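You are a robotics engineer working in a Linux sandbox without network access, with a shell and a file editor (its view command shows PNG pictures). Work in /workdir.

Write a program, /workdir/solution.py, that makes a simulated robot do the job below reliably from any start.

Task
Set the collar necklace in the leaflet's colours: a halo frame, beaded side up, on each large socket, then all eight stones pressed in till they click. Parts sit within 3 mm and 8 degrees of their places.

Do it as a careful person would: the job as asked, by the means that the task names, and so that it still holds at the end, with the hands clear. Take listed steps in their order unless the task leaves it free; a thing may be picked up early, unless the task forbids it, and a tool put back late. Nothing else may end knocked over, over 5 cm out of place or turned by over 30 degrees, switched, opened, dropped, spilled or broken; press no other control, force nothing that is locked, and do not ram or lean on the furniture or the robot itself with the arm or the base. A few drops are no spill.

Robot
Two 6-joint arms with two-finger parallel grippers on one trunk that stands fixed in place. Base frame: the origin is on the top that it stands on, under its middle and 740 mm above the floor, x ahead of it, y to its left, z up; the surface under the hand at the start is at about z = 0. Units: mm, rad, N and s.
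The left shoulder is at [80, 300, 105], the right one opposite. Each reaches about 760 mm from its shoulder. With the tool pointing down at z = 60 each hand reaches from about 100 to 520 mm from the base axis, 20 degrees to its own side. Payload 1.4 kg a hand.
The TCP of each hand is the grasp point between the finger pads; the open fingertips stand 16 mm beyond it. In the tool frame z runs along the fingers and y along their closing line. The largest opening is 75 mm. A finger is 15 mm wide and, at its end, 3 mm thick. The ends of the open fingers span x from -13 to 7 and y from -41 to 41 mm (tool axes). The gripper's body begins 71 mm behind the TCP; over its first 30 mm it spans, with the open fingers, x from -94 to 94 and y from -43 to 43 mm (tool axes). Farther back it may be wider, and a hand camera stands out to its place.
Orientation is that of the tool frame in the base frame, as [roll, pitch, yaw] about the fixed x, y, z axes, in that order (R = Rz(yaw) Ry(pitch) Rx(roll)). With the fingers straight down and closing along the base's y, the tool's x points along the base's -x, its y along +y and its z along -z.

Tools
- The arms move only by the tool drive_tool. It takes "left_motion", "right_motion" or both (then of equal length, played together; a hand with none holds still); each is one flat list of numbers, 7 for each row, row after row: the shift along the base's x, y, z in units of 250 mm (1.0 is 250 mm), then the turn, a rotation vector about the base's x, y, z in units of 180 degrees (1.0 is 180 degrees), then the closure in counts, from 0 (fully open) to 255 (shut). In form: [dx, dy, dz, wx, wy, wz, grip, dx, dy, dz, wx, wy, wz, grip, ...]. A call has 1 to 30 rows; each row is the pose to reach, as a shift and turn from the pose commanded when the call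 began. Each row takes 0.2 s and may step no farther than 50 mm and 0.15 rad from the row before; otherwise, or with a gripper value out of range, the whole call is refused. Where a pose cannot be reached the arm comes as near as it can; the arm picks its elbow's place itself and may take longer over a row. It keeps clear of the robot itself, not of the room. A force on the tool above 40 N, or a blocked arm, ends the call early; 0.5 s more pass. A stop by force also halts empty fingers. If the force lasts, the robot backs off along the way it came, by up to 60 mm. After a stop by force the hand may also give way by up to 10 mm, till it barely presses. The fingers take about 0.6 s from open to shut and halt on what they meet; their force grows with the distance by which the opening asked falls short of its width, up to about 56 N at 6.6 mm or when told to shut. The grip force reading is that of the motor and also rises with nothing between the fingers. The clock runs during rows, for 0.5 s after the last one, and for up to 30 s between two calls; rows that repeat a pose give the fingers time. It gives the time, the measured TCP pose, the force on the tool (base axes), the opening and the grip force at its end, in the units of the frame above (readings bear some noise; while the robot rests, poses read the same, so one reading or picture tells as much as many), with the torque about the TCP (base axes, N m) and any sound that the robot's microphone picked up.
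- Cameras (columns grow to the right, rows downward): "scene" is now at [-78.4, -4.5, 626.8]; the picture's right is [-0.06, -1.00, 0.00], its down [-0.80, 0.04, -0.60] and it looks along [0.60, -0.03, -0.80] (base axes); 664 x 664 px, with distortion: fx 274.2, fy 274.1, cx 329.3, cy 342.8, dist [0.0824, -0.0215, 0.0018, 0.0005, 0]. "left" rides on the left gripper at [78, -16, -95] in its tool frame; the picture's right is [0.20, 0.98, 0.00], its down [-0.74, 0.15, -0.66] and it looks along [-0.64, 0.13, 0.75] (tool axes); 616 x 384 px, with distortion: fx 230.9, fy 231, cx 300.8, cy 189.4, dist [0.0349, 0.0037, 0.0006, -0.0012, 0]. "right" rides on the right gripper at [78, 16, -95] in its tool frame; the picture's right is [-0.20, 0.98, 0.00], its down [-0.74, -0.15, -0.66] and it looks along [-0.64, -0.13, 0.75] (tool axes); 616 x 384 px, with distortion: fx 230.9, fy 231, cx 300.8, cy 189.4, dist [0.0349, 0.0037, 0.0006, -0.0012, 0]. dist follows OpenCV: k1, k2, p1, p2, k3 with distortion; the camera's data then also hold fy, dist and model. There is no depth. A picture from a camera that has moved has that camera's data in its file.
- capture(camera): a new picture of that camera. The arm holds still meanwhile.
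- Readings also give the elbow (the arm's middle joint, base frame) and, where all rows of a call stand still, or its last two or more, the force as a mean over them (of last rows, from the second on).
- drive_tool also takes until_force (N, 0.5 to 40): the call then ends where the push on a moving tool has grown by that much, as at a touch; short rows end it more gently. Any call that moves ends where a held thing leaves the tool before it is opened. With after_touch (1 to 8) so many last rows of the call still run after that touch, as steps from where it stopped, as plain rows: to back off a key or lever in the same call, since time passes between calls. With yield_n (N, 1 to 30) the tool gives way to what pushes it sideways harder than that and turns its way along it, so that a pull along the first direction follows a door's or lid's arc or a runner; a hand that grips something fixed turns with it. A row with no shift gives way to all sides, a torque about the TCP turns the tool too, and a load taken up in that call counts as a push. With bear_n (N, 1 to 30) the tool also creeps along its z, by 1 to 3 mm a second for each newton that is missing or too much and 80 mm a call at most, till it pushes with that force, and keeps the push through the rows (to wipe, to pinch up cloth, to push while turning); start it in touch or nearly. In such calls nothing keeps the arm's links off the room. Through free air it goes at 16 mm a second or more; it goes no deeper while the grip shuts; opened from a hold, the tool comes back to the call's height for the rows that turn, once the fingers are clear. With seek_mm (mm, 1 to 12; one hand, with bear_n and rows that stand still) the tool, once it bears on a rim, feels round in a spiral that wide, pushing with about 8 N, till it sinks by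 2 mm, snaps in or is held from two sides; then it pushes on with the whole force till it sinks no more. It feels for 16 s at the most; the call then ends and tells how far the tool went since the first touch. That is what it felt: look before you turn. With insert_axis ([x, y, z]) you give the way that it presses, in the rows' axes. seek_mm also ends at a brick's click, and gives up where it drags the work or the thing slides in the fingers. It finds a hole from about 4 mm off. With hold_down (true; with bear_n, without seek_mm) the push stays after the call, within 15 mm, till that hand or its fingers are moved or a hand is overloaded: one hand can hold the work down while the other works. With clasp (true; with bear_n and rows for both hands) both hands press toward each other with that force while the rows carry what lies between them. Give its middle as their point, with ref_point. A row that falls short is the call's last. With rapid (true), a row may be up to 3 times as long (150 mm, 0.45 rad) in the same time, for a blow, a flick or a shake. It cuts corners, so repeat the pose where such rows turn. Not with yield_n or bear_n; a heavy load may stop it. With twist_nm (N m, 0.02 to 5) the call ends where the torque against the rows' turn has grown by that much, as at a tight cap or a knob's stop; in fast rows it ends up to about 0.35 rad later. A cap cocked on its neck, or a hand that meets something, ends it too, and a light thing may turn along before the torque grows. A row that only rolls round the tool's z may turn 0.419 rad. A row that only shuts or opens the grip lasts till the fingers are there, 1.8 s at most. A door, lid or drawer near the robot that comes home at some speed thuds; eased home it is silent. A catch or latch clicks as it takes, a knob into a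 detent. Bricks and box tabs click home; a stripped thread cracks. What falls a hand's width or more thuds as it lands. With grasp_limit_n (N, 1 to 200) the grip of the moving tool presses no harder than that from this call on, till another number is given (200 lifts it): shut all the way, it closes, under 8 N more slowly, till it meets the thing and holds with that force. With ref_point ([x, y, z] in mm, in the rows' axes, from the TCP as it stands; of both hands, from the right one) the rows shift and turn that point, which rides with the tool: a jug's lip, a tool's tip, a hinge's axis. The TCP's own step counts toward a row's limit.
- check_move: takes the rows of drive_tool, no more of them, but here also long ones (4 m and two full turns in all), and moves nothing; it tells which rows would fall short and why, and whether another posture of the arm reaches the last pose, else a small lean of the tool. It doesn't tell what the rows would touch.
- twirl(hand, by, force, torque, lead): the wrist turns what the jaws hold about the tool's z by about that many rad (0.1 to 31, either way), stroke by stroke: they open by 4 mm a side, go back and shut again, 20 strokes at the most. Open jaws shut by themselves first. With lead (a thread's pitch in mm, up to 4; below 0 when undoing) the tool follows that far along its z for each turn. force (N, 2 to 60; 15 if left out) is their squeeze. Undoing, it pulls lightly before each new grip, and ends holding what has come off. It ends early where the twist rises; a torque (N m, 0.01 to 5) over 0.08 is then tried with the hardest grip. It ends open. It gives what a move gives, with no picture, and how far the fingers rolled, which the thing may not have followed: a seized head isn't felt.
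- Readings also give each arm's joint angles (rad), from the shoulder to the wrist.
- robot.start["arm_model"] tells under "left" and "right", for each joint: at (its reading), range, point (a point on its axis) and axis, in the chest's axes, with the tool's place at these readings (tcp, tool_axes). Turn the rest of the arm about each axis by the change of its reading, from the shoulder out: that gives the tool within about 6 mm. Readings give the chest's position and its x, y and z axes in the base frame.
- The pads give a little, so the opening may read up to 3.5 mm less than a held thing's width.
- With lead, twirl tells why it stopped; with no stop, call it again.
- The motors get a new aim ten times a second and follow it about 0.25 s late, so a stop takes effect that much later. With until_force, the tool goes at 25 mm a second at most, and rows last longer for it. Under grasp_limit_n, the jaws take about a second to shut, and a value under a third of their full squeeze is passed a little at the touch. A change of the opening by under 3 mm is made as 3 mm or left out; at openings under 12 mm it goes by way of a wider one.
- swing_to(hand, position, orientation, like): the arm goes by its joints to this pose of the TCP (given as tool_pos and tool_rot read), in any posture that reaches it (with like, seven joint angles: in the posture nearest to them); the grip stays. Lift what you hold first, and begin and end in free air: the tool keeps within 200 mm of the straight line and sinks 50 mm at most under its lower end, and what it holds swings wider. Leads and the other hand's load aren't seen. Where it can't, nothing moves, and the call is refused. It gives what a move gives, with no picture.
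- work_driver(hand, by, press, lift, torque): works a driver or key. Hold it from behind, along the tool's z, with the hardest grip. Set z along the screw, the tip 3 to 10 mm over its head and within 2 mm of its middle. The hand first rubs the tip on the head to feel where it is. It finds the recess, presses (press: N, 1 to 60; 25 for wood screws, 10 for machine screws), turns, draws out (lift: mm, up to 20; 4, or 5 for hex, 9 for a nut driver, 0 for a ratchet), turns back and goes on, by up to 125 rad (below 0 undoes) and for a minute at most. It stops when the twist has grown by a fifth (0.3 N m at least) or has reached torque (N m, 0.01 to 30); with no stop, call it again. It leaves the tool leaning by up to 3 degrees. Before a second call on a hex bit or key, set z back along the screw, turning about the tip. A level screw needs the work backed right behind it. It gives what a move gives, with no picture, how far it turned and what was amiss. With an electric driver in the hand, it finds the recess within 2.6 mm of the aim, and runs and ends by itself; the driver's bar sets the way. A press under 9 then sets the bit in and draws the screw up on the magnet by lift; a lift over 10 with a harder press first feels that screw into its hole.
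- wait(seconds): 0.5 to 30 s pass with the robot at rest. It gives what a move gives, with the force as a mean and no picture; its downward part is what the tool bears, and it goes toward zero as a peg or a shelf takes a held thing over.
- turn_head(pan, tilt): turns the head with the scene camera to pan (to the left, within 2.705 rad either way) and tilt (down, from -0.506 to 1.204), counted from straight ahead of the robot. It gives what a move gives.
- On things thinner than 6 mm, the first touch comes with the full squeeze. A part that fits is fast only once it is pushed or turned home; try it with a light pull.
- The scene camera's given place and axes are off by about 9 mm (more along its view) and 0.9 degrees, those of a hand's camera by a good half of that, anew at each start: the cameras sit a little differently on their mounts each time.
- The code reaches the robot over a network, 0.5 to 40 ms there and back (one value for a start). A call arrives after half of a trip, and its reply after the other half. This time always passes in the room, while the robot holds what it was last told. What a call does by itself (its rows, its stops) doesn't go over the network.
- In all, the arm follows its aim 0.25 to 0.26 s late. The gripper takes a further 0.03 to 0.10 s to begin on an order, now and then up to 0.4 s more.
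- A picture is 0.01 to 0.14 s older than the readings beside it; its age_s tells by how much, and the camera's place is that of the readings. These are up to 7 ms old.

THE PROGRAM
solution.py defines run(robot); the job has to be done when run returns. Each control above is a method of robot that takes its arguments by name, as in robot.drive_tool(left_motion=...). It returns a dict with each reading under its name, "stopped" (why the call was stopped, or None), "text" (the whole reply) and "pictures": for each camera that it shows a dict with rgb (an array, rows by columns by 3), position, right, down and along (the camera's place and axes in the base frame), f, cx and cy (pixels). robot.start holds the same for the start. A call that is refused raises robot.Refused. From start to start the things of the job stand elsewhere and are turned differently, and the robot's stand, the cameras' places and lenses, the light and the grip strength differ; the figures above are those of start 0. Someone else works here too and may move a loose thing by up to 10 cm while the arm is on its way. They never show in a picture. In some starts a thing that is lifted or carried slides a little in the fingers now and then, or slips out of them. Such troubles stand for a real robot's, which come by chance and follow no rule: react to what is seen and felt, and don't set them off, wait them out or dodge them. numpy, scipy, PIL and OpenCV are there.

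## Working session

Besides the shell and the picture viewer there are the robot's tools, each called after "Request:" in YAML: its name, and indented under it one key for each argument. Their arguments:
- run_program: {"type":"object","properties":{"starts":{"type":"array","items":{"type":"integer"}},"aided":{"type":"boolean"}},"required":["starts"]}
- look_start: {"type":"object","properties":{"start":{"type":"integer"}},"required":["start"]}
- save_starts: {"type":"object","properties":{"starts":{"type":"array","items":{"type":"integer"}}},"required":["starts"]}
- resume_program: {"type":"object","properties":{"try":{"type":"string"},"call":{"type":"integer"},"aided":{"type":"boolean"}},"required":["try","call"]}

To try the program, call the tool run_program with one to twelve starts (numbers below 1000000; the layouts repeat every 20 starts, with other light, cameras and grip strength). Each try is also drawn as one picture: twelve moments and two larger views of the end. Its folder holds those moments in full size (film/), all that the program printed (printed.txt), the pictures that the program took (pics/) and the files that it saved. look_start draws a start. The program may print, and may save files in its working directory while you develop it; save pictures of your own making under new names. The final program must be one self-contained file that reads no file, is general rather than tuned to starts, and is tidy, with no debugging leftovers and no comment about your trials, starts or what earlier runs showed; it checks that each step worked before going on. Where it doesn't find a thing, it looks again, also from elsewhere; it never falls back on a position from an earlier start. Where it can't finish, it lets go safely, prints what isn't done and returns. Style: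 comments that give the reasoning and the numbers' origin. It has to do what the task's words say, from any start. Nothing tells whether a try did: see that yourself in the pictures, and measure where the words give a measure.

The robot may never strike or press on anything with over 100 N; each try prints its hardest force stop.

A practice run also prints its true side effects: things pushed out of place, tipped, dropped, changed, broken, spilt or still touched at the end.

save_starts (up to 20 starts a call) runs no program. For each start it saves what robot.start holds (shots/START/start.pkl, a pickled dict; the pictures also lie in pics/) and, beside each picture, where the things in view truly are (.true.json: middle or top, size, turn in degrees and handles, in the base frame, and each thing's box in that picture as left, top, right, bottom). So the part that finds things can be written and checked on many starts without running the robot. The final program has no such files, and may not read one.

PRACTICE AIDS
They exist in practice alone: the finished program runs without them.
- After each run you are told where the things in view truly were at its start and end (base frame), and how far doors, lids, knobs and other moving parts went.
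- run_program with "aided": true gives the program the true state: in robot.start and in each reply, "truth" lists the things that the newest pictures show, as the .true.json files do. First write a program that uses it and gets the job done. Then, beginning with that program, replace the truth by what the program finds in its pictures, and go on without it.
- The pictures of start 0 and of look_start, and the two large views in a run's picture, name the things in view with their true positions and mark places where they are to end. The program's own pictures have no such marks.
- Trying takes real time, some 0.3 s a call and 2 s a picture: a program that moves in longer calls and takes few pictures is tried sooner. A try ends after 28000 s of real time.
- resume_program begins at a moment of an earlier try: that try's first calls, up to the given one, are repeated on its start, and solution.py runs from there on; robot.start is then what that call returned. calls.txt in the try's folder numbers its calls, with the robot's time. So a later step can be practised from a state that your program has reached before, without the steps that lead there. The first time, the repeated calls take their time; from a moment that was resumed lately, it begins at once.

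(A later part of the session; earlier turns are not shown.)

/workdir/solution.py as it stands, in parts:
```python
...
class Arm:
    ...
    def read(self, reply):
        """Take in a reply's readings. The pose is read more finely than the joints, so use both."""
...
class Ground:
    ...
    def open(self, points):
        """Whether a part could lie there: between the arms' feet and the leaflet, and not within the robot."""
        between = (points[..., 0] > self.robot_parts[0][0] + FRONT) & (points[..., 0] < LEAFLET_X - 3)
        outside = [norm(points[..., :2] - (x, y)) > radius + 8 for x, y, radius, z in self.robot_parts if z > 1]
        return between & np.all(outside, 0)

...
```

Request:
run_program:
  starts: [444,445,446,447,448,449,450,451,456,459]
  aided: true

```text
start 444: the program ran to its end; ended at 1270 s after 1005 calls; force stops 0; side effects: none; picture: runs/061_start444/film.png
truly, at the start (base frame, mm): gold halo frame middle [337.0, 33.0, 17.0], turned -90.0 degrees; black halo frame middle [337.0, 89.0, 17.0], turned -90.0 degrees; gold halo frame middle [337.0, -293.0, 17.0], turned -90.0 degrees; black halo frame middle [337.0, -237.0, 17.0], turned -90.0 degrees; gold halo frame middle [281.0, 89.0, 17.0], turned -90.0 degrees; teal snap stone middle [339.0, -172.0, 15.0], turned -166.0 degrees; pink snap stone middle [322.0, -32.0, 15.0], turned 76.0 degrees; purple snap stone middle [415.0, -295.0, 15.0], turned -45.0 degrees; pink snap stone middle [219.0, -132.0, 15.0], turned -125.0 degrees; teal snap stone middle [179.0, 154.0, 9.0], turned 71.0 degrees; white mini snap middle [212.0, -67.0, 14.0], turned -103.0 degrees; red mini snap middle [203.0, -210.0, 14.0], turned -33.0 degrees; necklace project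 board middle [317.0, -102.0, 9.0], turned -90.0 degrees; collar necklace middle [313.0, -102.0, 11.0], turned -90.0 degrees; necklace leaflet middle [587.0, -102.0, 133.0], turned -90.0 degrees
truly, at the end (base frame, mm): gold halo frame middle [264.0, -101.0, 12.0], turned -10.0 degrees; black halo frame middle [273.0, -63.0, 12.0], turned -104.0 degrees; gold halo frame middle [299.0, -168.0, 12.0], turned -157.0 degrees; black halo frame middle [273.0, -138.0, 12.0], turned -86.0 degrees; gold halo frame middle [299.0, -33.0, 12.0], turned -97.0 degrees; teal snap stone middle [299.0, -168.0, 17.0], turned 91.0 degrees; pink snap stone middle [273.0, -63.0, 17.0], turned 153.0 degrees; purple snap stone middle [264.0, -101.0, 17.0], turned -73.0 degrees; pink snap stone middle [273.0, -138.0, 17.0], turned -100.0 degrees; teal snap stone middle [298.0, -34.0, 17.0], turned -111.0 degrees; white mini snap middle [236.0, -139.0, 16.0], turned -83.0 degrees; red mini snap middle [229.0, -101.0, 16.0], turned 7.0 degrees; white mini snap middle [236.0, -62.0, 16.0], turned 58.0 degrees; collar necklace middle [313.0, -101.0, 11.0], turned -90.0 degrees; necklace project board middle [317.0, -102.0, 9.0], turned -90.0 degrees; necklace leaflet middle [587.0, -102.0, 133.0], turned -90.0 degrees
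Setback: the pink large stone has moved at the touch.
All five frames are laid and all eight stones have clicked.
calls 1005 real s 1117 cpu 183

start 445: the program ran to its end; ended at 1144 s after 851 calls; force stops 0; side effects: none; picture: runs/061_start445/film.png
truly, at the start (base frame, mm): gold halo frame middle [387.0, 83.0, 17.0], turned -90.0 degrees; black halo frame middle [387.0, 139.0, 17.0], turned -90.0 degrees; gold halo frame middle [387.0, -243.0, 17.0], turned -90.0 degrees; black halo frame middle [387.0, -187.0, 17.0], turned -90.0 degrees; gold halo frame middle [331.0, 139.0, 17.0], turned -90.0 degrees; teal snap stone middle [454.0, 4.0, 15.0], turned 50.0 degrees; pink snap stone middle [475.0, -115.0, 15.0], turned 14.0 degrees; purple snap stone middle [474.0, -220.0, 15.0], turned -58.0 degrees; pink snap stone middle [279.0, -291.0, 15.0], turned 162.0 degrees; teal snap stone middle [300.0, -176.0, 15.0], turned 82.0 degrees; white mini snap middle [304.0, 227.0, 6.0], turned 170.0 degrees; red mini snap middle [126.0, -154.0, 6.0], turned 172.0 degrees; white mini snap middle [467.0, -260.0, 14.0], turned -12.0 degrees; necklace project board middle [367.0, -52.0, 9.0], turned -90.0 degrees; collar necklace middle [363.0, -52.0, 11.0], turned -90.0 degrees; necklace leaflet middle [637.0, -52.0, 133.0], turned -90.0 degrees
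truly, at the end (base frame, mm): gold halo frame middle [311.0, -52.0, 12.0], turned -90.0 degrees; black halo frame middle [319.0, -14.0, 12.0], turned -97.0 degrees; gold halo frame middle [344.0, -119.0, 12.0], turned -138.0 degrees; black halo frame middle [318.0, -89.0, 12.0], turned -90.0 degrees; gold halo frame middle [343.0, 16.0, 12.0], turned -88.0 degrees; teal snap stone middle [343.0, 16.0, 17.0], turned -44.0 degrees; pink snap stone middle [318.0, -14.0, 17.0], turned -83.0 degrees; purple snap stone middle [310.0, -52.0, 17.0], turned -143.0 degrees; pink snap stone middle [319.0, -90.0, 17.0], turned 171.0 degrees; teal snap stone middle [345.0, -119.0, 17.0], turned 93.0 degrees; white mini snap middle [281.0, -14.0, 16.0], turned 154.0 degrees; red mini snap middle [275.0, -52.0, 16.0], turned 137.0 degrees; white mini snap middle [282.0, -91.0, 16.0], turned -86.0 degrees; collar necklace middle [359.0, -51.0, 11.0], turned -89.0 degrees; necklace project board middle [367.0, -52.0, 9.0], turned -90.0 degrees
Setback: the left hand meets something 6.2 mm over its aim.
All five frames are laid and all eight stones have clicked.
calls 851 real s 1006 cpu 174

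start 446: the program ran to its end; ended at 1310 s after 1013 calls; force stops 0; side effects: none; picture: runs/061_start446/film.png
truly, at the start (base frame, mm): gold halo frame middle [387.0, 133.0, 17.0], turned -90.0 degrees; black halo frame middle [387.0, 189.0, 17.0], turned -90.0 degrees; gold halo frame middle [387.0, -193.0, 17.0], turned -90.0 degrees; black halo frame middle [387.0, -137.0, 17.0], turned -90.0 degrees; gold halo frame middle [331.0, 189.0, 17.0], turned -90.0 degrees; teal snap stone middle [477.0, 86.0, 15.0], turned -89.0 degrees; pink snap stone middle [349.0, -26.0, 15.0], turned -104.0 degrees; purple snap stone middle [441.0, -148.0, 15.0], turned 18.0 degrees; pink snap stone middle [248.0, -199.0, 15.0], turned -156.0 degrees; teal snap stone middle [227.0, 125.0, 19.0], turned 165.0 degrees; white mini snap middle [312.0, 286.0, 6.0], turned 4.0 degrees; red mini snap middle [151.0, -140.0, 6.0], turned 165.0 degrees; white mini snap middle [440.0, 52.0, 14.0], turned -29.0 degrees; necklace project board middle [367.0, -2.0, 9.0], turned -90.0 degrees; collar necklace middle [363.0, -2.0, 11.0], turned -90.0 degrees; necklace leaflet middle [637.0, -2.0, 133.0], turned -90.0 degrees
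truly, at the end (base frame, mm): gold halo frame middle [315.0, -3.0, 12.0], turned -135.0 degrees; black halo frame middle [324.0, 35.0, 12.0], turned -104.0 degrees; gold halo frame middle [349.0, -70.0, 12.0], turned -70.0 degrees; black halo frame middle [323.0, -41.0, 12.0], turned -91.0 degrees; gold halo frame middle [349.0, 64.0, 12.0], turned -64.0 degrees; teal snap stone middle [348.0, -70.0, 17.0], turned -27.0 degrees; pink snap stone middle [324.0, 35.0, 17.0], turned -101.0 degrees; purple snap stone middle [315.0, -3.0, 17.0], turned 51.0 degrees; pink snap stone middle [323.0, -41.0, 17.0], turned -160.0 degrees; teal snap stone middle [350.0, 64.0, 17.0], turned -179.0 degrees; white mini snap middle [286.0, -41.0, 16.0], turned -25.0 degrees; red mini snap middle [280.0, -2.0, 16.0], turned 145.0 degrees; white mini snap middle [287.0, 36.0, 16.0], turned -46.0 degrees; collar necklace middle [363.0, -3.0, 11.0], turned -91.0 degrees; necklace project board middle [367.0, -2.0, 9.0], turned -90.0 degrees
Setback: row 29 steps farther than a row can; nothing moved.
Setback: the white mini stone has moved at the touch.
All five frames are laid and all eight stones have clicked.
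calls 1012 real s 1148 cpu 182

start 447: the program ran to its end; ended at 1210 s after 1031 calls; force stops 0; side effects: none; picture: runs/061_start447/film.png
truly, at the start (base frame, mm): gold halo frame middle [337.0, 133.0, 17.0], turned -90.0 degrees; black halo frame middle [337.0, 189.0, 17.0], turned -90.0 degrees; gold halo frame middle [337.0, -193.0, 17.0], turned -90.0 degrees; black halo frame middle [337.0, -137.0, 17.0], turned -90.0 degrees; gold halo frame middle [281.0, 189.0, 17.0], turned -90.0 degrees; teal snap stone middle [444.0, 22.0, 15.0], turned 51.0 degrees; pink snap stone middle [431.0, 117.0, 15.0], turned 57.0 degrees; purple snap stone middle [348.0, -65.0, 17.0], turned 49.0 degrees; pink snap stone middle [249.0, -68.0, 15.0], turned 131.0 degrees; teal snap stone middle [187.0, -17.0, 15.0], turned 64.0 degrees; white mini snap middle [189.0, 195.0, 14.0], turned 14.0 degrees; red mini snap middle [175.0, -68.0, 18.0], turned -178.0 degrees; white mini snap middle [415.0, -205.0, 14.0], turned -136.0 degrees; necklace project board middle [317.0, -2.0, 9.0], turned -90.0 degrees; collar necklace middle [313.0, -2.0, 11.0], turned -90.0 degrees; necklace leaflet middle [587.0, -2.0, 133.0], turned -90.0 degrees
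truly, at the end (base frame, mm): gold halo frame middle [265.0, 0.0, 12.0], turned -91.0 degrees; black halo frame middle [276.0, 38.0, 12.0], turned -94.0 degrees; gold halo frame middle [299.0, -67.0, 12.0], turned -69.0 degrees; black halo frame middle [275.0, -38.0, 12.0], turned -92.0 degrees; gold halo frame middle [302.0, 67.0, 12.0], turned -94.0 degrees; teal snap stone middle [301.0, 67.0, 17.0], turned 122.0 degrees; pink snap stone middle [275.0, 38.0, 17.0], turned 101.0 degrees; purple snap stone middle [266.0, 0.0, 17.0], turned 53.0 degrees; pink snap stone middle [274.0, -38.0, 17.0], turned 131.0 degrees; teal snap stone middle [299.0, -68.0, 17.0], turned 70.0 degrees; white mini snap middle [238.0, 39.0, 16.0], turned -27.0 degrees; red mini snap middle [231.0, 1.0, 16.0], turned 176.0 degrees; white mini snap middle [237.0, -38.0, 16.0], turned -2.0 degrees; collar necklace middle [315.0, -1.0, 11.0], turned -91.0 degrees; necklace project board middle [317.0, -2.0, 9.0], turned -90.0 degrees
Setback: the white mini stone has moved at the touch.
All five frames are laid and all eight stones have clicked.
calls 1031 real s 1080 cpu 173

start 448: the program ran to its end; ended at 1543 s after 1080 calls; force stops 0; side effects: none; picture: runs/061_start448/film.png
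truly, at the start (base frame, mm): gold halo frame middle [387.0, 83.0, 17.0], turned -90.0 degrees; black halo frame middle [387.0, 139.0, 17.0], turned -90.0 degrees; gold halo frame middle [387.0, -243.0, 17.0], turned -90.0 degrees; black halo frame middle [387.0, -187.0, 17.0], turned -90.0 degrees; gold halo frame middle [331.0, 139.0, 17.0], turned -90.0 degrees; teal snap stone middle [484.0, -79.0, 15.0], turned 160.0 degrees; pink snap stone middle [507.0, -15.0, 19.0], turned -84.0 degrees; purple snap stone middle [466.0, -194.0, 15.0], turned 176.0 degrees; pink snap stone middle [299.0, -338.0, 7.0], turned 133.0 degrees; teal snap stone middle [290.0, 225.0, 7.0], turned -177.0 degrees; white mini snap middle [175.0, -225.0, 6.0], turned 37.0 degrees; red mini snap middle [263.0, -77.0, 14.0], turned 79.0 degrees; white mini snap middle [460.0, 114.0, 14.0], turned -161.0 degrees; necklace project board middle [367.0, -52.0, 9.0], turned -90.0 degrees; collar necklace middle [363.0, -52.0, 11.0], turned -90.0 degrees; necklace leaflet middle [654.0, -53.0, 133.0], turned -90.0 degrees
truly, at the end (base frame, mm): gold halo frame middle [314.0, -51.0, 12.0], turned 1.0 degrees; black halo frame middle [323.0, -14.0, 12.0], turned -36.0 degrees; gold halo frame middle [348.0, -119.0, 12.0], turned -151.0 degrees; black halo frame middle [323.0, -89.0, 12.0], turned -91.0 degrees; gold halo frame middle [349.0, 15.0, 12.0], turned -89.0 degrees; teal snap stone middle [348.0, -119.0, 17.0], turned 54.0 degrees; pink snap stone middle [324.0, -14.0, 17.0], turned 155.0 degrees; purple snap stone middle [314.0, -52.0, 17.0], turned 88.0 degrees; pink snap stone middle [323.0, -89.0, 17.0], turned 108.0 degrees; teal snap stone middle [349.0, 15.0, 17.0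], turned 168.0 degrees; white mini snap middle [285.0, -90.0, 16.0], turned -9.0 degrees; red mini snap middle [279.0, -51.0, 16.0], turned 50.0 degrees; white mini snap middle [286.0, -13.0, 16.0], turned -156.0 degrees; collar necklace middle [363.0, -52.0, 11.0], turned -91.0 degrees; necklace project board middle [367.0, -52.0, 9.0], turned -90.0 degrees
Setback: the pink large stone isn't between the fingers.
Setback: the left hand meets something 2.6 mm over its aim.
Setback: the overturned large stone isn't where it was.
Setback: the white mini stone sits askew between the fingers.
All five frames are laid and all eight stones have clicked.
calls 1080 real s 1309 cpu 258

start 449: the program ran to its end; ended at 1115 s after 820 calls; force stops 0; side effects: none; picture: runs/061_start449/film.png
truly, at the start (base frame, mm): gold halo frame middle [387.0, -17.0, 17.0], turned -90.0 degrees; black halo frame middle [387.0, 39.0, 17.0], turned -90.0 degrees; gold halo frame middle [387.0, -343.0, 17.0], turned -90.0 degrees; black halo frame middle [387.0, -287.0, 17.0], turned -90.0 degrees; gold halo frame middle [331.0, 39.0, 17.0], turned -90.0 degrees; teal snap stone middle [472.0, -185.0, 15.0], turned 169.0 degrees; pink snap stone middle [375.0, -186.0, 15.0], turned 63.0 degrees; purple snap stone middle [450.0, -327.0, 15.0], turned -153.0 degrees; pink snap stone middle [240.0, -157.0, 15.0], turned -1.0 degrees; teal snap stone middle [248.0, -59.0, 15.0], turned -152.0 degrees; white mini snap middle [245.0, -20.0, 14.0], turned -88.0 degrees; red mini snap middle [199.0, -285.0, 6.0], turned 140.0 degrees; white mini snap middle [361.0, -124.0, 14.0], turned 92.0 degrees; necklace project board middle [367.0, -152.0, 9.0], turned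 -90.0 degrees; collar necklace middle [363.0, -152.0, 11.0], turned -90.0 degrees; necklace leaflet middle [637.0, -152.0, 133.0], turned -90.0 degrees
truly, at the end (base frame, mm): gold halo frame middle [313.0, -152.0, 12.0], turned -8.0 degrees; black halo frame middle [323.0, -114.0, 12.0], turned 1.0 degrees; gold halo frame middle [348.0, -219.0, 12.0], turned -165.0 degrees; black halo frame middle [323.0, -189.0, 12.0], turned -80.0 degrees; gold halo frame middle [348.0, -85.0, 12.0], turned -35.0 degrees; teal snap stone middle [348.0, -219.0, 17.0], turned 98.0 degrees; pink snap stone middle [323.0, -189.0, 17.0], turned 58.0 degrees; purple snap stone middle [314.0, -152.0, 17.0], turned -173.0 degrees; pink snap stone middle [323.0, -114.0, 17.0], turned -5.0 degrees; teal snap stone middle [348.0, -84.0, 17.0], turned -136.0 degrees; white mini snap middle [285.0, -113.0, 16.0], turned -38.0 degrees; red mini snap middle [279.0, -152.0, 16.0], turned 94.0 degrees; white mini snap middle [285.0, -190.0, 16.0], turned 166.0 degrees; collar necklace middle [362.0, -152.0, 11.0], turned -90.0 degrees; necklace project board middle [367.0, -152.0, 9.0], turned -90.0 degrees; necklace leaflet middle [637.0, -152.0, 133.0], turned -90.0 degrees
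Setback: the purple large stone has moved at the touch.
Setback: the purple large stone has moved at the touch.
All five frames are laid and all eight stones have clicked.
calls 820 real s 1002 cpu 167

start 450: the program ran to its end; ended at 1426 s after 1075 calls; force stops 0; side effects: none; picture: runs/061_start450/film.png
truly, at the start (base frame, mm): gold halo frame middle [337.0, 33.0, 17.0], turned -90.0 degrees; black halo frame middle [337.0, 89.0, 17.0], turned -90.0 degrees; gold halo frame middle [337.0, -293.0, 17.0], turned -90.0 degrees; black halo frame middle [337.0, -237.0, 17.0], turned -90.0 degrees; gold halo frame middle [281.0, 89.0, 17.0], turned -90.0 degrees; teal snap stone middle [444.0, -59.0, 15.0], turned 40.0 degrees; pink snap stone middle [325.0, -102.0, 15.0], turned -31.0 degrees; purple snap stone middle [400.0, -58.0, 15.0], turned 57.0 degrees; pink snap stone middle [174.0, -109.0, 19.0], turned 69.0 degrees; teal snap stone middle [257.0, -31.0, 15.0], turned -136.0 degrees; white mini snap middle [182.0, 135.0, 13.0], turned -87.0 degrees; red mini snap middle [258.0, -319.0, 14.0], turned 78.0 degrees; white mini snap middle [289.0, -156.0, 14.0], turned -150.0 degrees; necklace project board middle [317.0, -102.0, 9.0], turned -90.0 degrees; collar necklace middle [313.0, -102.0, 11.0], turned -90.0 degrees; necklace leaflet middle [587.0, -102.0, 133.0], turned -90.0 degrees
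truly, at the end (base frame, mm): gold halo frame middle [267.0, -106.0, 12.0], turned 0.0 degrees; black halo frame middle [276.0, -68.0, 12.0], turned -121.0 degrees; gold halo frame middle [301.0, -173.0, 12.0], turned -130.0 degrees; black halo frame middle [276.0, -144.0, 12.0], turned -89.0 degrees; gold halo frame middle [300.0, -38.0, 12.0], turned -104.0 degrees; teal snap stone middle [301.0, -173.0, 17.0], turned -70.0 degrees; pink snap stone middle [275.0, -68.0, 17.0], turned -35.0 degrees; purple snap stone middle [266.0, -106.0, 17.0], turned 107.0 degrees; pink snap stone middle [276.0, -143.0, 17.0], turned 65.0 degrees; teal snap stone middle [300.0, -38.0, 17.0], turned -136.0 degrees; white mini snap middle [238.0, -67.0, 16.0], turned -114.0 degrees; red mini snap middle [231.0, -106.0, 16.0], turned -97.0 degrees; white mini snap middle [238.0, -144.0, 16.0], turned 155.0 degrees; collar necklace middle [315.0, -105.0, 11.0], turned -90.0 degrees; necklace project board middle [317.0, -102.0, 9.0], turned -90.0 degrees; necklace leaflet middle [587.0, -102.0, 133.0], turned -90.0 degrees
Setback: the purple large stone has moved at the touch.
Setback: the red mini stone isn't where it was.
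All five frames are laid and all eight stones have clicked.
calls 1075 real s 1189 cpu 203

start 451: the program ran to its end; ended at 1257 s after 942 calls; force stops 0; side effects: none; picture: runs/061_start451/film.png
truly, at the start (base frame, mm): gold halo frame middle [387.0, 283.0, 17.0], turned -90.0 degrees; black halo frame middle [387.0, 339.0, 17.0], turned -90.0 degrees; gold halo frame middle [387.0, -43.0, 17.0], turned -90.0 degrees; black halo frame middle [387.0, 13.0, 17.0], turned -90.0 degrees; gold halo frame middle [331.0, 339.0, 17.0], turned -90.0 degrees; teal snap stone middle [493.0, 219.0, 15.0], turned -40.0 degrees; pink snap stone middle [375.0, 218.0, 15.0], turned -155.0 degrees; purple snap stone middle [478.0, 101.0, 15.0], turned 53.0 degrees; pink snap stone middle [282.0, -82.0, 15.0], turned 38.0 degrees; teal snap stone middle [131.0, 33.0, 7.0], turned 148.0 degrees; white mini snap middle [244.0, 136.0, 14.0], turned 132.0 degrees; red mini snap middle [195.0, -10.0, 6.0], turned -8.0 degrees; white mini snap middle [479.0, 154.0, 14.0], turned 54.0 degrees; necklace project board middle [367.0, 148.0, 9.0], turned -90.0 degrees; collar necklace middle [363.0, 148.0, 11.0], turned -90.0 degrees; necklace leaflet middle [637.0, 148.0, 133.0], turned -90.0 degrees
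truly, at the end (base frame, mm): gold halo frame middle [314.0, 148.0, 12.0], turned -94.0 degrees; black halo frame middle [323.0, 185.0, 12.0], turned -33.0 degrees; gold halo frame middle [347.0, 80.0, 12.0], turned -172.0 degrees; black halo frame middle [322.0, 110.0, 12.0], turned -171.0 degrees; gold halo frame middle [348.0, 214.0, 12.0], turned -84.0 degrees; teal snap stone middle [348.0, 214.0, 17.0], turned -11.0 degrees; pink snap stone middle [323.0, 185.0, 17.0], turned -145.0 degrees; purple snap stone middle [313.0, 147.0, 17.0], turned -63.0 degrees; pink snap stone middle [322.0, 109.0, 17.0], turned 17.0 degrees; teal snap stone middle [347.0, 80.0, 17.0], turned -157.0 degrees; white mini snap middle [284.0, 109.0, 16.0], turned 132.0 degrees; red mini snap middle [278.0, 147.0, 16.0], turned -44.0 degrees; white mini snap middle [285.0, 186.0, 16.0], turned 104.0 degrees; collar necklace middle [362.0, 147.0, 11.0], turned -90.0 degrees; necklace project board middle [367.0, 148.0, 9.0], turned -90.0 degrees; necklace leaflet middle [637.0, 148.0, 133.0], turned -90.0 degrees
Setback: the teal large stone has moved at the touch.
All five frames are laid and all eight stones have clicked.
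calls 942 real s 1067 cpu 181

start 456: the program ran to its end; ended at 1790 s after 1192 calls; force stops 0; side effects: none; picture: runs/061_start456/film.png
truly, at the start (base frame, mm): gold halo frame middle [387.0, -17.0, 17.0], turned -90.0 degrees; black halo frame middle [387.0, 39.0, 17.0], turned -90.0 degrees; gold halo frame middle [387.0, -343.0, 17.0], turned -90.0 degrees; black halo frame middle [387.0, -287.0, 17.0], turned -90.0 degrees; gold halo frame middle [331.0, 39.0, 17.0], turned -90.0 degrees; teal snap stone middle [476.0, -286.0, 15.0], turned -8.0 degrees; pink snap stone middle [444.0, -22.0, 15.0], turned -151.0 degrees; purple snap stone middle [427.0, -236.0, 15.0], turned -18.0 degrees; pink snap stone middle [274.0, -37.0, 15.0], turned 178.0 degrees; teal snap stone middle [211.0, -244.0, 7.0], turned -71.0 degrees; white mini snap middle [260.0, -117.0, 14.0], turned -112.0 degrees; red mini snap middle [305.0, -31.0, 14.0], turned -115.0 degrees; white mini snap middle [495.0, -117.0, 14.0], turned -63.0 degrees; necklace project board middle [367.0, -152.0, 9.0], turned -90.0 degrees; collar necklace middle [363.0, -152.0, 11.0], turned -90.0 degrees; necklace leaflet middle [637.0, -152.0, 133.0], turned -90.0 degrees
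truly, at the end (base frame, mm): gold halo frame middle [316.0, -150.0, 12.0], turned -1.0 degrees; black halo frame middle [326.0, -112.0, 12.0], turned 2.0 degrees; gold halo frame middle [349.0, -218.0, 12.0], turned -39.0 degrees; black halo frame middle [325.0, -187.0, 12.0], turned -24.0 degrees; gold halo frame middle [352.0, -83.0, 12.0], turned -1.0 degrees; teal snap stone middle [349.0, -218.0, 17.0], turned -90.0 degrees; pink snap stone middle [326.0, -112.0, 17.0], turned -138.0 degrees; purple snap stone middle [316.0, -150.0, 17.0], turned -64.0 degrees; pink snap stone middle [324.0, -188.0, 17.0], turned -112.0 degrees; teal snap stone middle [352.0, -83.0, 17.0], turned -28.0 degrees; white mini snap middle [289.0, -111.0, 16.0], turned 56.0 degrees; red mini snap middle [281.0, -149.0, 16.0], turned 161.0 degrees; white mini snap middle [287.0, -187.0, 16.0], turned 28.0 degrees; collar necklace middle [365.0, -151.0, 11.0], turned -91.0 degrees; necklace project board middle [367.0, -152.0, 9.0], turned -90.0 degrees; necklace leaflet middle [637.0, -152.0, 133.0], turned -90.0 degrees
Setback: the overturned mini stone isn't where it was.
Setback: the overturned mini stone isn't where it was.
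Setback: the pink large stone has moved at the touch.
All five frames are laid and all eight stones have clicked.
calls 1192 real s 1476 cpu 281

start 459: the program ran to its end; ended at 1355 s after 1031 calls; force stops 0; side effects: none; picture: runs/061_start459/film.png
truly, at the start (base frame, mm): gold halo frame middle [387.0, 83.0, 17.0], turned -90.0 degrees; black halo frame middle [387.0, 139.0, 17.0], turned -90.0 degrees; gold halo frame middle [387.0, -243.0, 17.0], turned -90.0 degrees; black halo frame middle [387.0, -187.0, 17.0], turned -90.0 degrees; gold halo frame middle [331.0, 139.0, 17.0], turned -90.0 degrees; teal snap stone middle [476.0, -256.0, 15.0], turned -116.0 degrees; pink snap stone middle [501.0, -108.0, 17.0], turned 45.0 degrees; purple snap stone middle [368.0, -90.0, 15.0], turned 83.0 degrees; pink snap stone middle [310.0, -86.0, 17.0], turned 39.0 degrees; teal snap stone middle [238.0, 235.0, 7.0], turned 149.0 degrees; white mini snap middle [68.0, 100.0, 6.0], turned 152.0 degrees; red mini snap middle [208.0, -201.0, 6.0], turned 95.0 degrees; white mini snap middle [450.0, -15.0, 16.0], turned -173.0 degrees; necklace project board middle [367.0, -52.0, 9.0], turned -90.0 degrees; collar necklace middle [363.0, -52.0, 11.0], turned -90.0 degrees; necklace leaflet middle [637.0, -52.0, 133.0], turned -90.0 degrees
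truly, at the end (base frame, mm): gold halo frame middle [313.0, -51.0, 12.0], turned -88.0 degrees; black halo frame middle [321.0, -13.0, 12.0], turned -99.0 degrees; gold halo frame middle [349.0, -117.0, 12.0], turned -70.0 degrees; black halo frame middle [323.0, -88.0, 12.0], turned -91.0 degrees; gold halo frame middle [345.0, 17.0, 12.0], turned -89.0 degrees; teal snap stone middle [349.0, -117.0, 17.0], turned -171.0 degrees; pink snap stone middle [321.0, -13.0, 17.0], turned 82.0 degrees; purple snap stone middle [313.0, -51.0, 17.0], turned 94.0 degrees; pink snap stone middle [323.0, -88.0, 17.0], turned 139.0 degrees; teal snap stone middle [345.0, 17.0, 17.0], turned 120.0 degrees; white mini snap middle [283.0, -13.0, 16.0], turned -118.0 degrees; red mini snap middle [278.0, -52.0, 16.0], turned 141.0 degrees; white mini snap middle [285.0, -90.0, 16.0], turned -29.0 degrees; collar necklace middle [361.0, -50.0, 11.0], turned -89.0 degrees; necklace project board middle [367.0, -52.0, 9.0], turned -90.0 degrees
All five frames are laid and all eight stones have clicked.
calls 1031 real s 1152 cpu 187
```

```bash
cd /workdir && cp /tmp/solution_v060.py solution.py; grep -H "follow.*False\|blocked\|meets" runs/061_*/notes.txt | cut -c10-140; grep -B6 -A22 "steps farther" runs/061_start446/notes.txt | cut -c1-170 | head -50; python3 dev/brief.py 061_start448 | cut -c1-260 | grep -A1 '!!'; python3 dev/brief.py 061_start456 | cut -c1-260 | grep -A1 '!!'
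```

```text
start445/notes.txt:[363] follow 5.07 4.02 False None
start445/notes.txt:[393] blocked 6.20 [-5.6, 3.3, -1.4]
start445/notes.txt:[393] !!  the left hand meets something 6.2 mm over its aim
start446/notes.txt:[587] follow 5.65 4.12 False None
start447/notes.txt:[698] follow 7.45 6.21 False None
start448/notes.txt:[462] follow 5.88 4.47 False None
start448/notes.txt:[464] blocked 2.56 [-1.3, 1.4, 0.0]
start448/notes.txt:[464] !!  the left hand meets something 2.6 mm over its aim
start448/notes.txt:[502] blocked 1.03 [-1.7, -1.0, -0.5]
start450/notes.txt:[123] follow 8.09 5.68 False None
start450/notes.txt:[131] follow 5.58 5.03 False None
start450/notes.txt:[132] follow 5.14 4.33 False None
    r=getattr(s._r,n)(**k);c=dict(r)
           ~~~~~~~~~~~~^^
Refused: row 29 steps farther than a row can; nothing moved

[128] travel right [  92.4 -135.    55. ] depth -23.84 0
[131] leaflet [  88.25 -134.75    0.  ] 0.20 0.55 [-0.95 -0.01  1.06  0.71  0.39  0.94  1.05  0.7  -1.02 -0.01  0.   -0.02  0.98  0.09  0.01 -0.  ] [0.24 0.04 0.28 0.02 0
[131] travel right [ -9.43 -15.49  38.  ] depth -16.79 0
[133] travel right [-26.54 -15.49  38.  ] depth -16.88 0
[135] travel right [ -7.51 -30.1   38.  ] depth -17.06 0
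[138] inspect pink large stone [-17.99 -24.05  16.9 ] -> ('pink large stone', array([-17.9 , -24.36,  16.9 ]), 0, 0.62)
[138] == handle pink large stone [-17.9  -24.36  16.9 ] 0.00 -> None
[138] grip pink large stone 0.06 ('right', 55, 0, 1.2, 1.4, 9)
[138] travel right [-16.92 -22.97  28.7 ] depth -15.13 0
[141] sight [-0.17  0.09 -0.  ] 0.53 0.62
[142] steer 1 [ 0.55 -0.04 -2.48]
[144] sight [-0.1   0.03 -0.  ] 0.36 0.62
[147] sight [ 0.18 -0.02  0.01] 0.44 0.62
[155] sight [-0.08  0.02 -0.  ] 0.47 0.62
[155] steer 9 [-0.74 -0.57  0.47]
[156] soft 19.60
[156] pinch [ 0.88  0.33 -0.6 ]
[158] gauge [ 1.67  0.21 12.6 ] [-0.38  0.21  0.05] 0.29 w 18.50 free [-0.  0.  0.] [ 0.   -0.03  0.  ] 0.29
[160] gauge [ 1.67  0.27 12.62] [-0.    0.06  0.02] 0.38 w 18.50 free [ 0.01 -0.01  0.  ] [0.   0.26 0.  ] 0.38
[160] down [ -70. -100.    8.] -0.59 0.59
[160] travel right [-68.67 -98.23  20.64] depth -20.26 0
374 pinkL [140.12 36.92 20.9] 0.00 -> 1 g2.06(right,145,20,1.2,1.9,9) !!403 the pink large stone isn't between the fingers
451 overturnedL [165.43 46.35 3.93] 174.66 -> None g15.86(left,5,-44,1.2,2.4,9) !!464 the left hand meets something 2.6 mm over its aim
483 overturnedL [165.31 47.04 4.15] 174.75 -> None g16.66(right,15,-44,1.2,2.4,9) h[2.49 0.55 16.44] SL518[-1.38, 0.07] SET [-10. -150. 8.] 133.58 98.58 !!536 the overturned large stone isn't where it was
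560 overturnedL [-7.96 -162.25 12.42] 171.00 -> None g13.48(right,-45,31,1.2,2.3,9) h[-0.3 -0.29 16.79] SET [-70. -90. 8.] -140.06 92.06 SL580[-0.6, 0.05]
--
957 whiteM [-191.88 -173.78 8.75] 0.00 -> 7 g2.36(right,-5,10,1.2,1.6,9) h[1.7 0.02 13.88] SL988[3.47, -0.09] s988[-2.98 -1.78 -2.73] SL996[1.01, -0.42] s996[0.49 -0.1 -0.39] SL1007[-1.38, -0.12] s1007[3.49 1.57 -3.79] !!1017 the white mini stone sits askew be
1038 whiteM [-65.16 -87.38 16.75] 0.00 -> 7 g0.57(right,65,0,1.2,1.4,9) h[1.52 0.02 13.2] s1061[0.39 0.44 -2.9] SNAP18
96 overturnedM [-107.64 35.04 11.04] 171.00 -> None g13.20(left,20,-48,1.2,2.6,9) !!112 the overturned mini stone isn't where it was
141 overturnedM [-62.42 120.95 11.04] 171.00 -> None g12.10(right,10,-48,1.2,2.6,9) h[1.04 0.2 15.6] SL154[3.42, -0.31] SET [10. -10. 8.] 123.14 92.14
174 overturnedM [-107.43 34.58 11.04] 171.00 -> None g14.42(right,0,-48,1.2,2.5,9) !!188 the overturned mini stone isn't where it was
223 overturnedM [-107.63 34.62 11.04] 171.00 -> None g14.38(left,0,-48,1.2,2.5,9) h[4.13 0.25 15.97] SET [-120. 150. 8.] 124.88 93.88
--
517 pinkL [77.45 130.41 16.9] 0.00 -> 1 g1.43(right,-75,0,1.2,1.4,9) !!559 the pink large stone has moved at the touch
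571 pinkL [78.97 130.89 16.9] 0.00 -> 1 g2.10(right,0,-10,1.2,1.6,9) h[1.06 0.12 12.33] s623[-0.78 -0.22 -2.56] SNAP18
```

```bash
cd /workdir && cmp solution.py /tmp/solution_v060.py && echo same_as_backup; cmp solution.py runs/060_start519/solution.py && echo same_as_run060; wc solution.py; python3 -c "import ast;ast.parse(open('solution.py').read());print('parses')"; grep -nE "truth|open\(|np\.load|imread|imwrite|pickle" solution.py; ls runs | tail -30
```

```text
same_as_backup
same_as_run060
  2530  17909 132632 solution.py
parses
1284:        response = np.take_along_axis(np.array(responses), layer[None], 0)[0] * ground.open(grid)
1387:    def open(self, points):
1811:                views = self.survey(points[self.ground().open(points)])
2147:            handy += sum(ground.height(goal, room) > floor + 1 for room in (12, 20)) + 9 * (not ground.open(goal))
058_start431
058_start432
058_start433
058_start434
059_start435
059_start436
059_start437
059_start438
060_start512
060_start513
060_start514
060_start515
060_start516
060_start517
060_start518
060_start519
060_start520
060_start521
060_start522
060_start523
061_start444
061_start445
061_start446
061_start447
061_start448
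061_start449
061_start450
061_start451
061_start456
061_start459
```

```bash
cd /workdir && for d in runs/060_start*; do echo "== $d"; cat $d/printed.txt | tail -15; done
```

```text
== runs/060_start512
Setback: the pink large stone has moved at the touch.
All five frames are laid and all eight stones have clicked.
== runs/060_start513
All five frames are laid and all eight stones have clicked.
== runs/060_start514
All five frames are laid and all eight stones have clicked.
== runs/060_start515
All five frames are laid and all eight stones have clicked.
== runs/060_start516
Setback: the right hand stays 5.8 mm off its aim.
All five frames are laid and all eight stones have clicked.
== runs/060_start517
Setback: the teal large stone has moved at the touch.
Setback: no hand can get at the red mini stone.
All five frames are laid and all eight stones have clicked.
== runs/060_start518
Setback: the left hand meets something 2.5 mm over its aim.
Setback: the pink large stone isn't where it was.
Setback: the white mini stone has moved at the touch.
Setback: the white mini stone has moved at the touch.
All five frames are laid and all eight stones have clicked.
== runs/060_start519
Setback: the teal large stone has moved at the touch.
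Setback: the red mini stone has moved at the touch.
Setback: the red mini stone has moved at the touch.
Setback: the white mini stone isn't where it was.
All five frames are laid and all eight stones have clicked.
== runs/060_start520
All five frames are laid and all eight stones have clicked.
== runs/060_start521
Setback: the white mini stone has moved at the touch.
All five frames are laid and all eight stones have clicked.
== runs/060_start522
All five frames are laid and all eight stones have clicked.
== runs/060_start523
Setback: the teal large stone sits askew between the fingers.
All five frames are laid and all eight stones have clicked.
```

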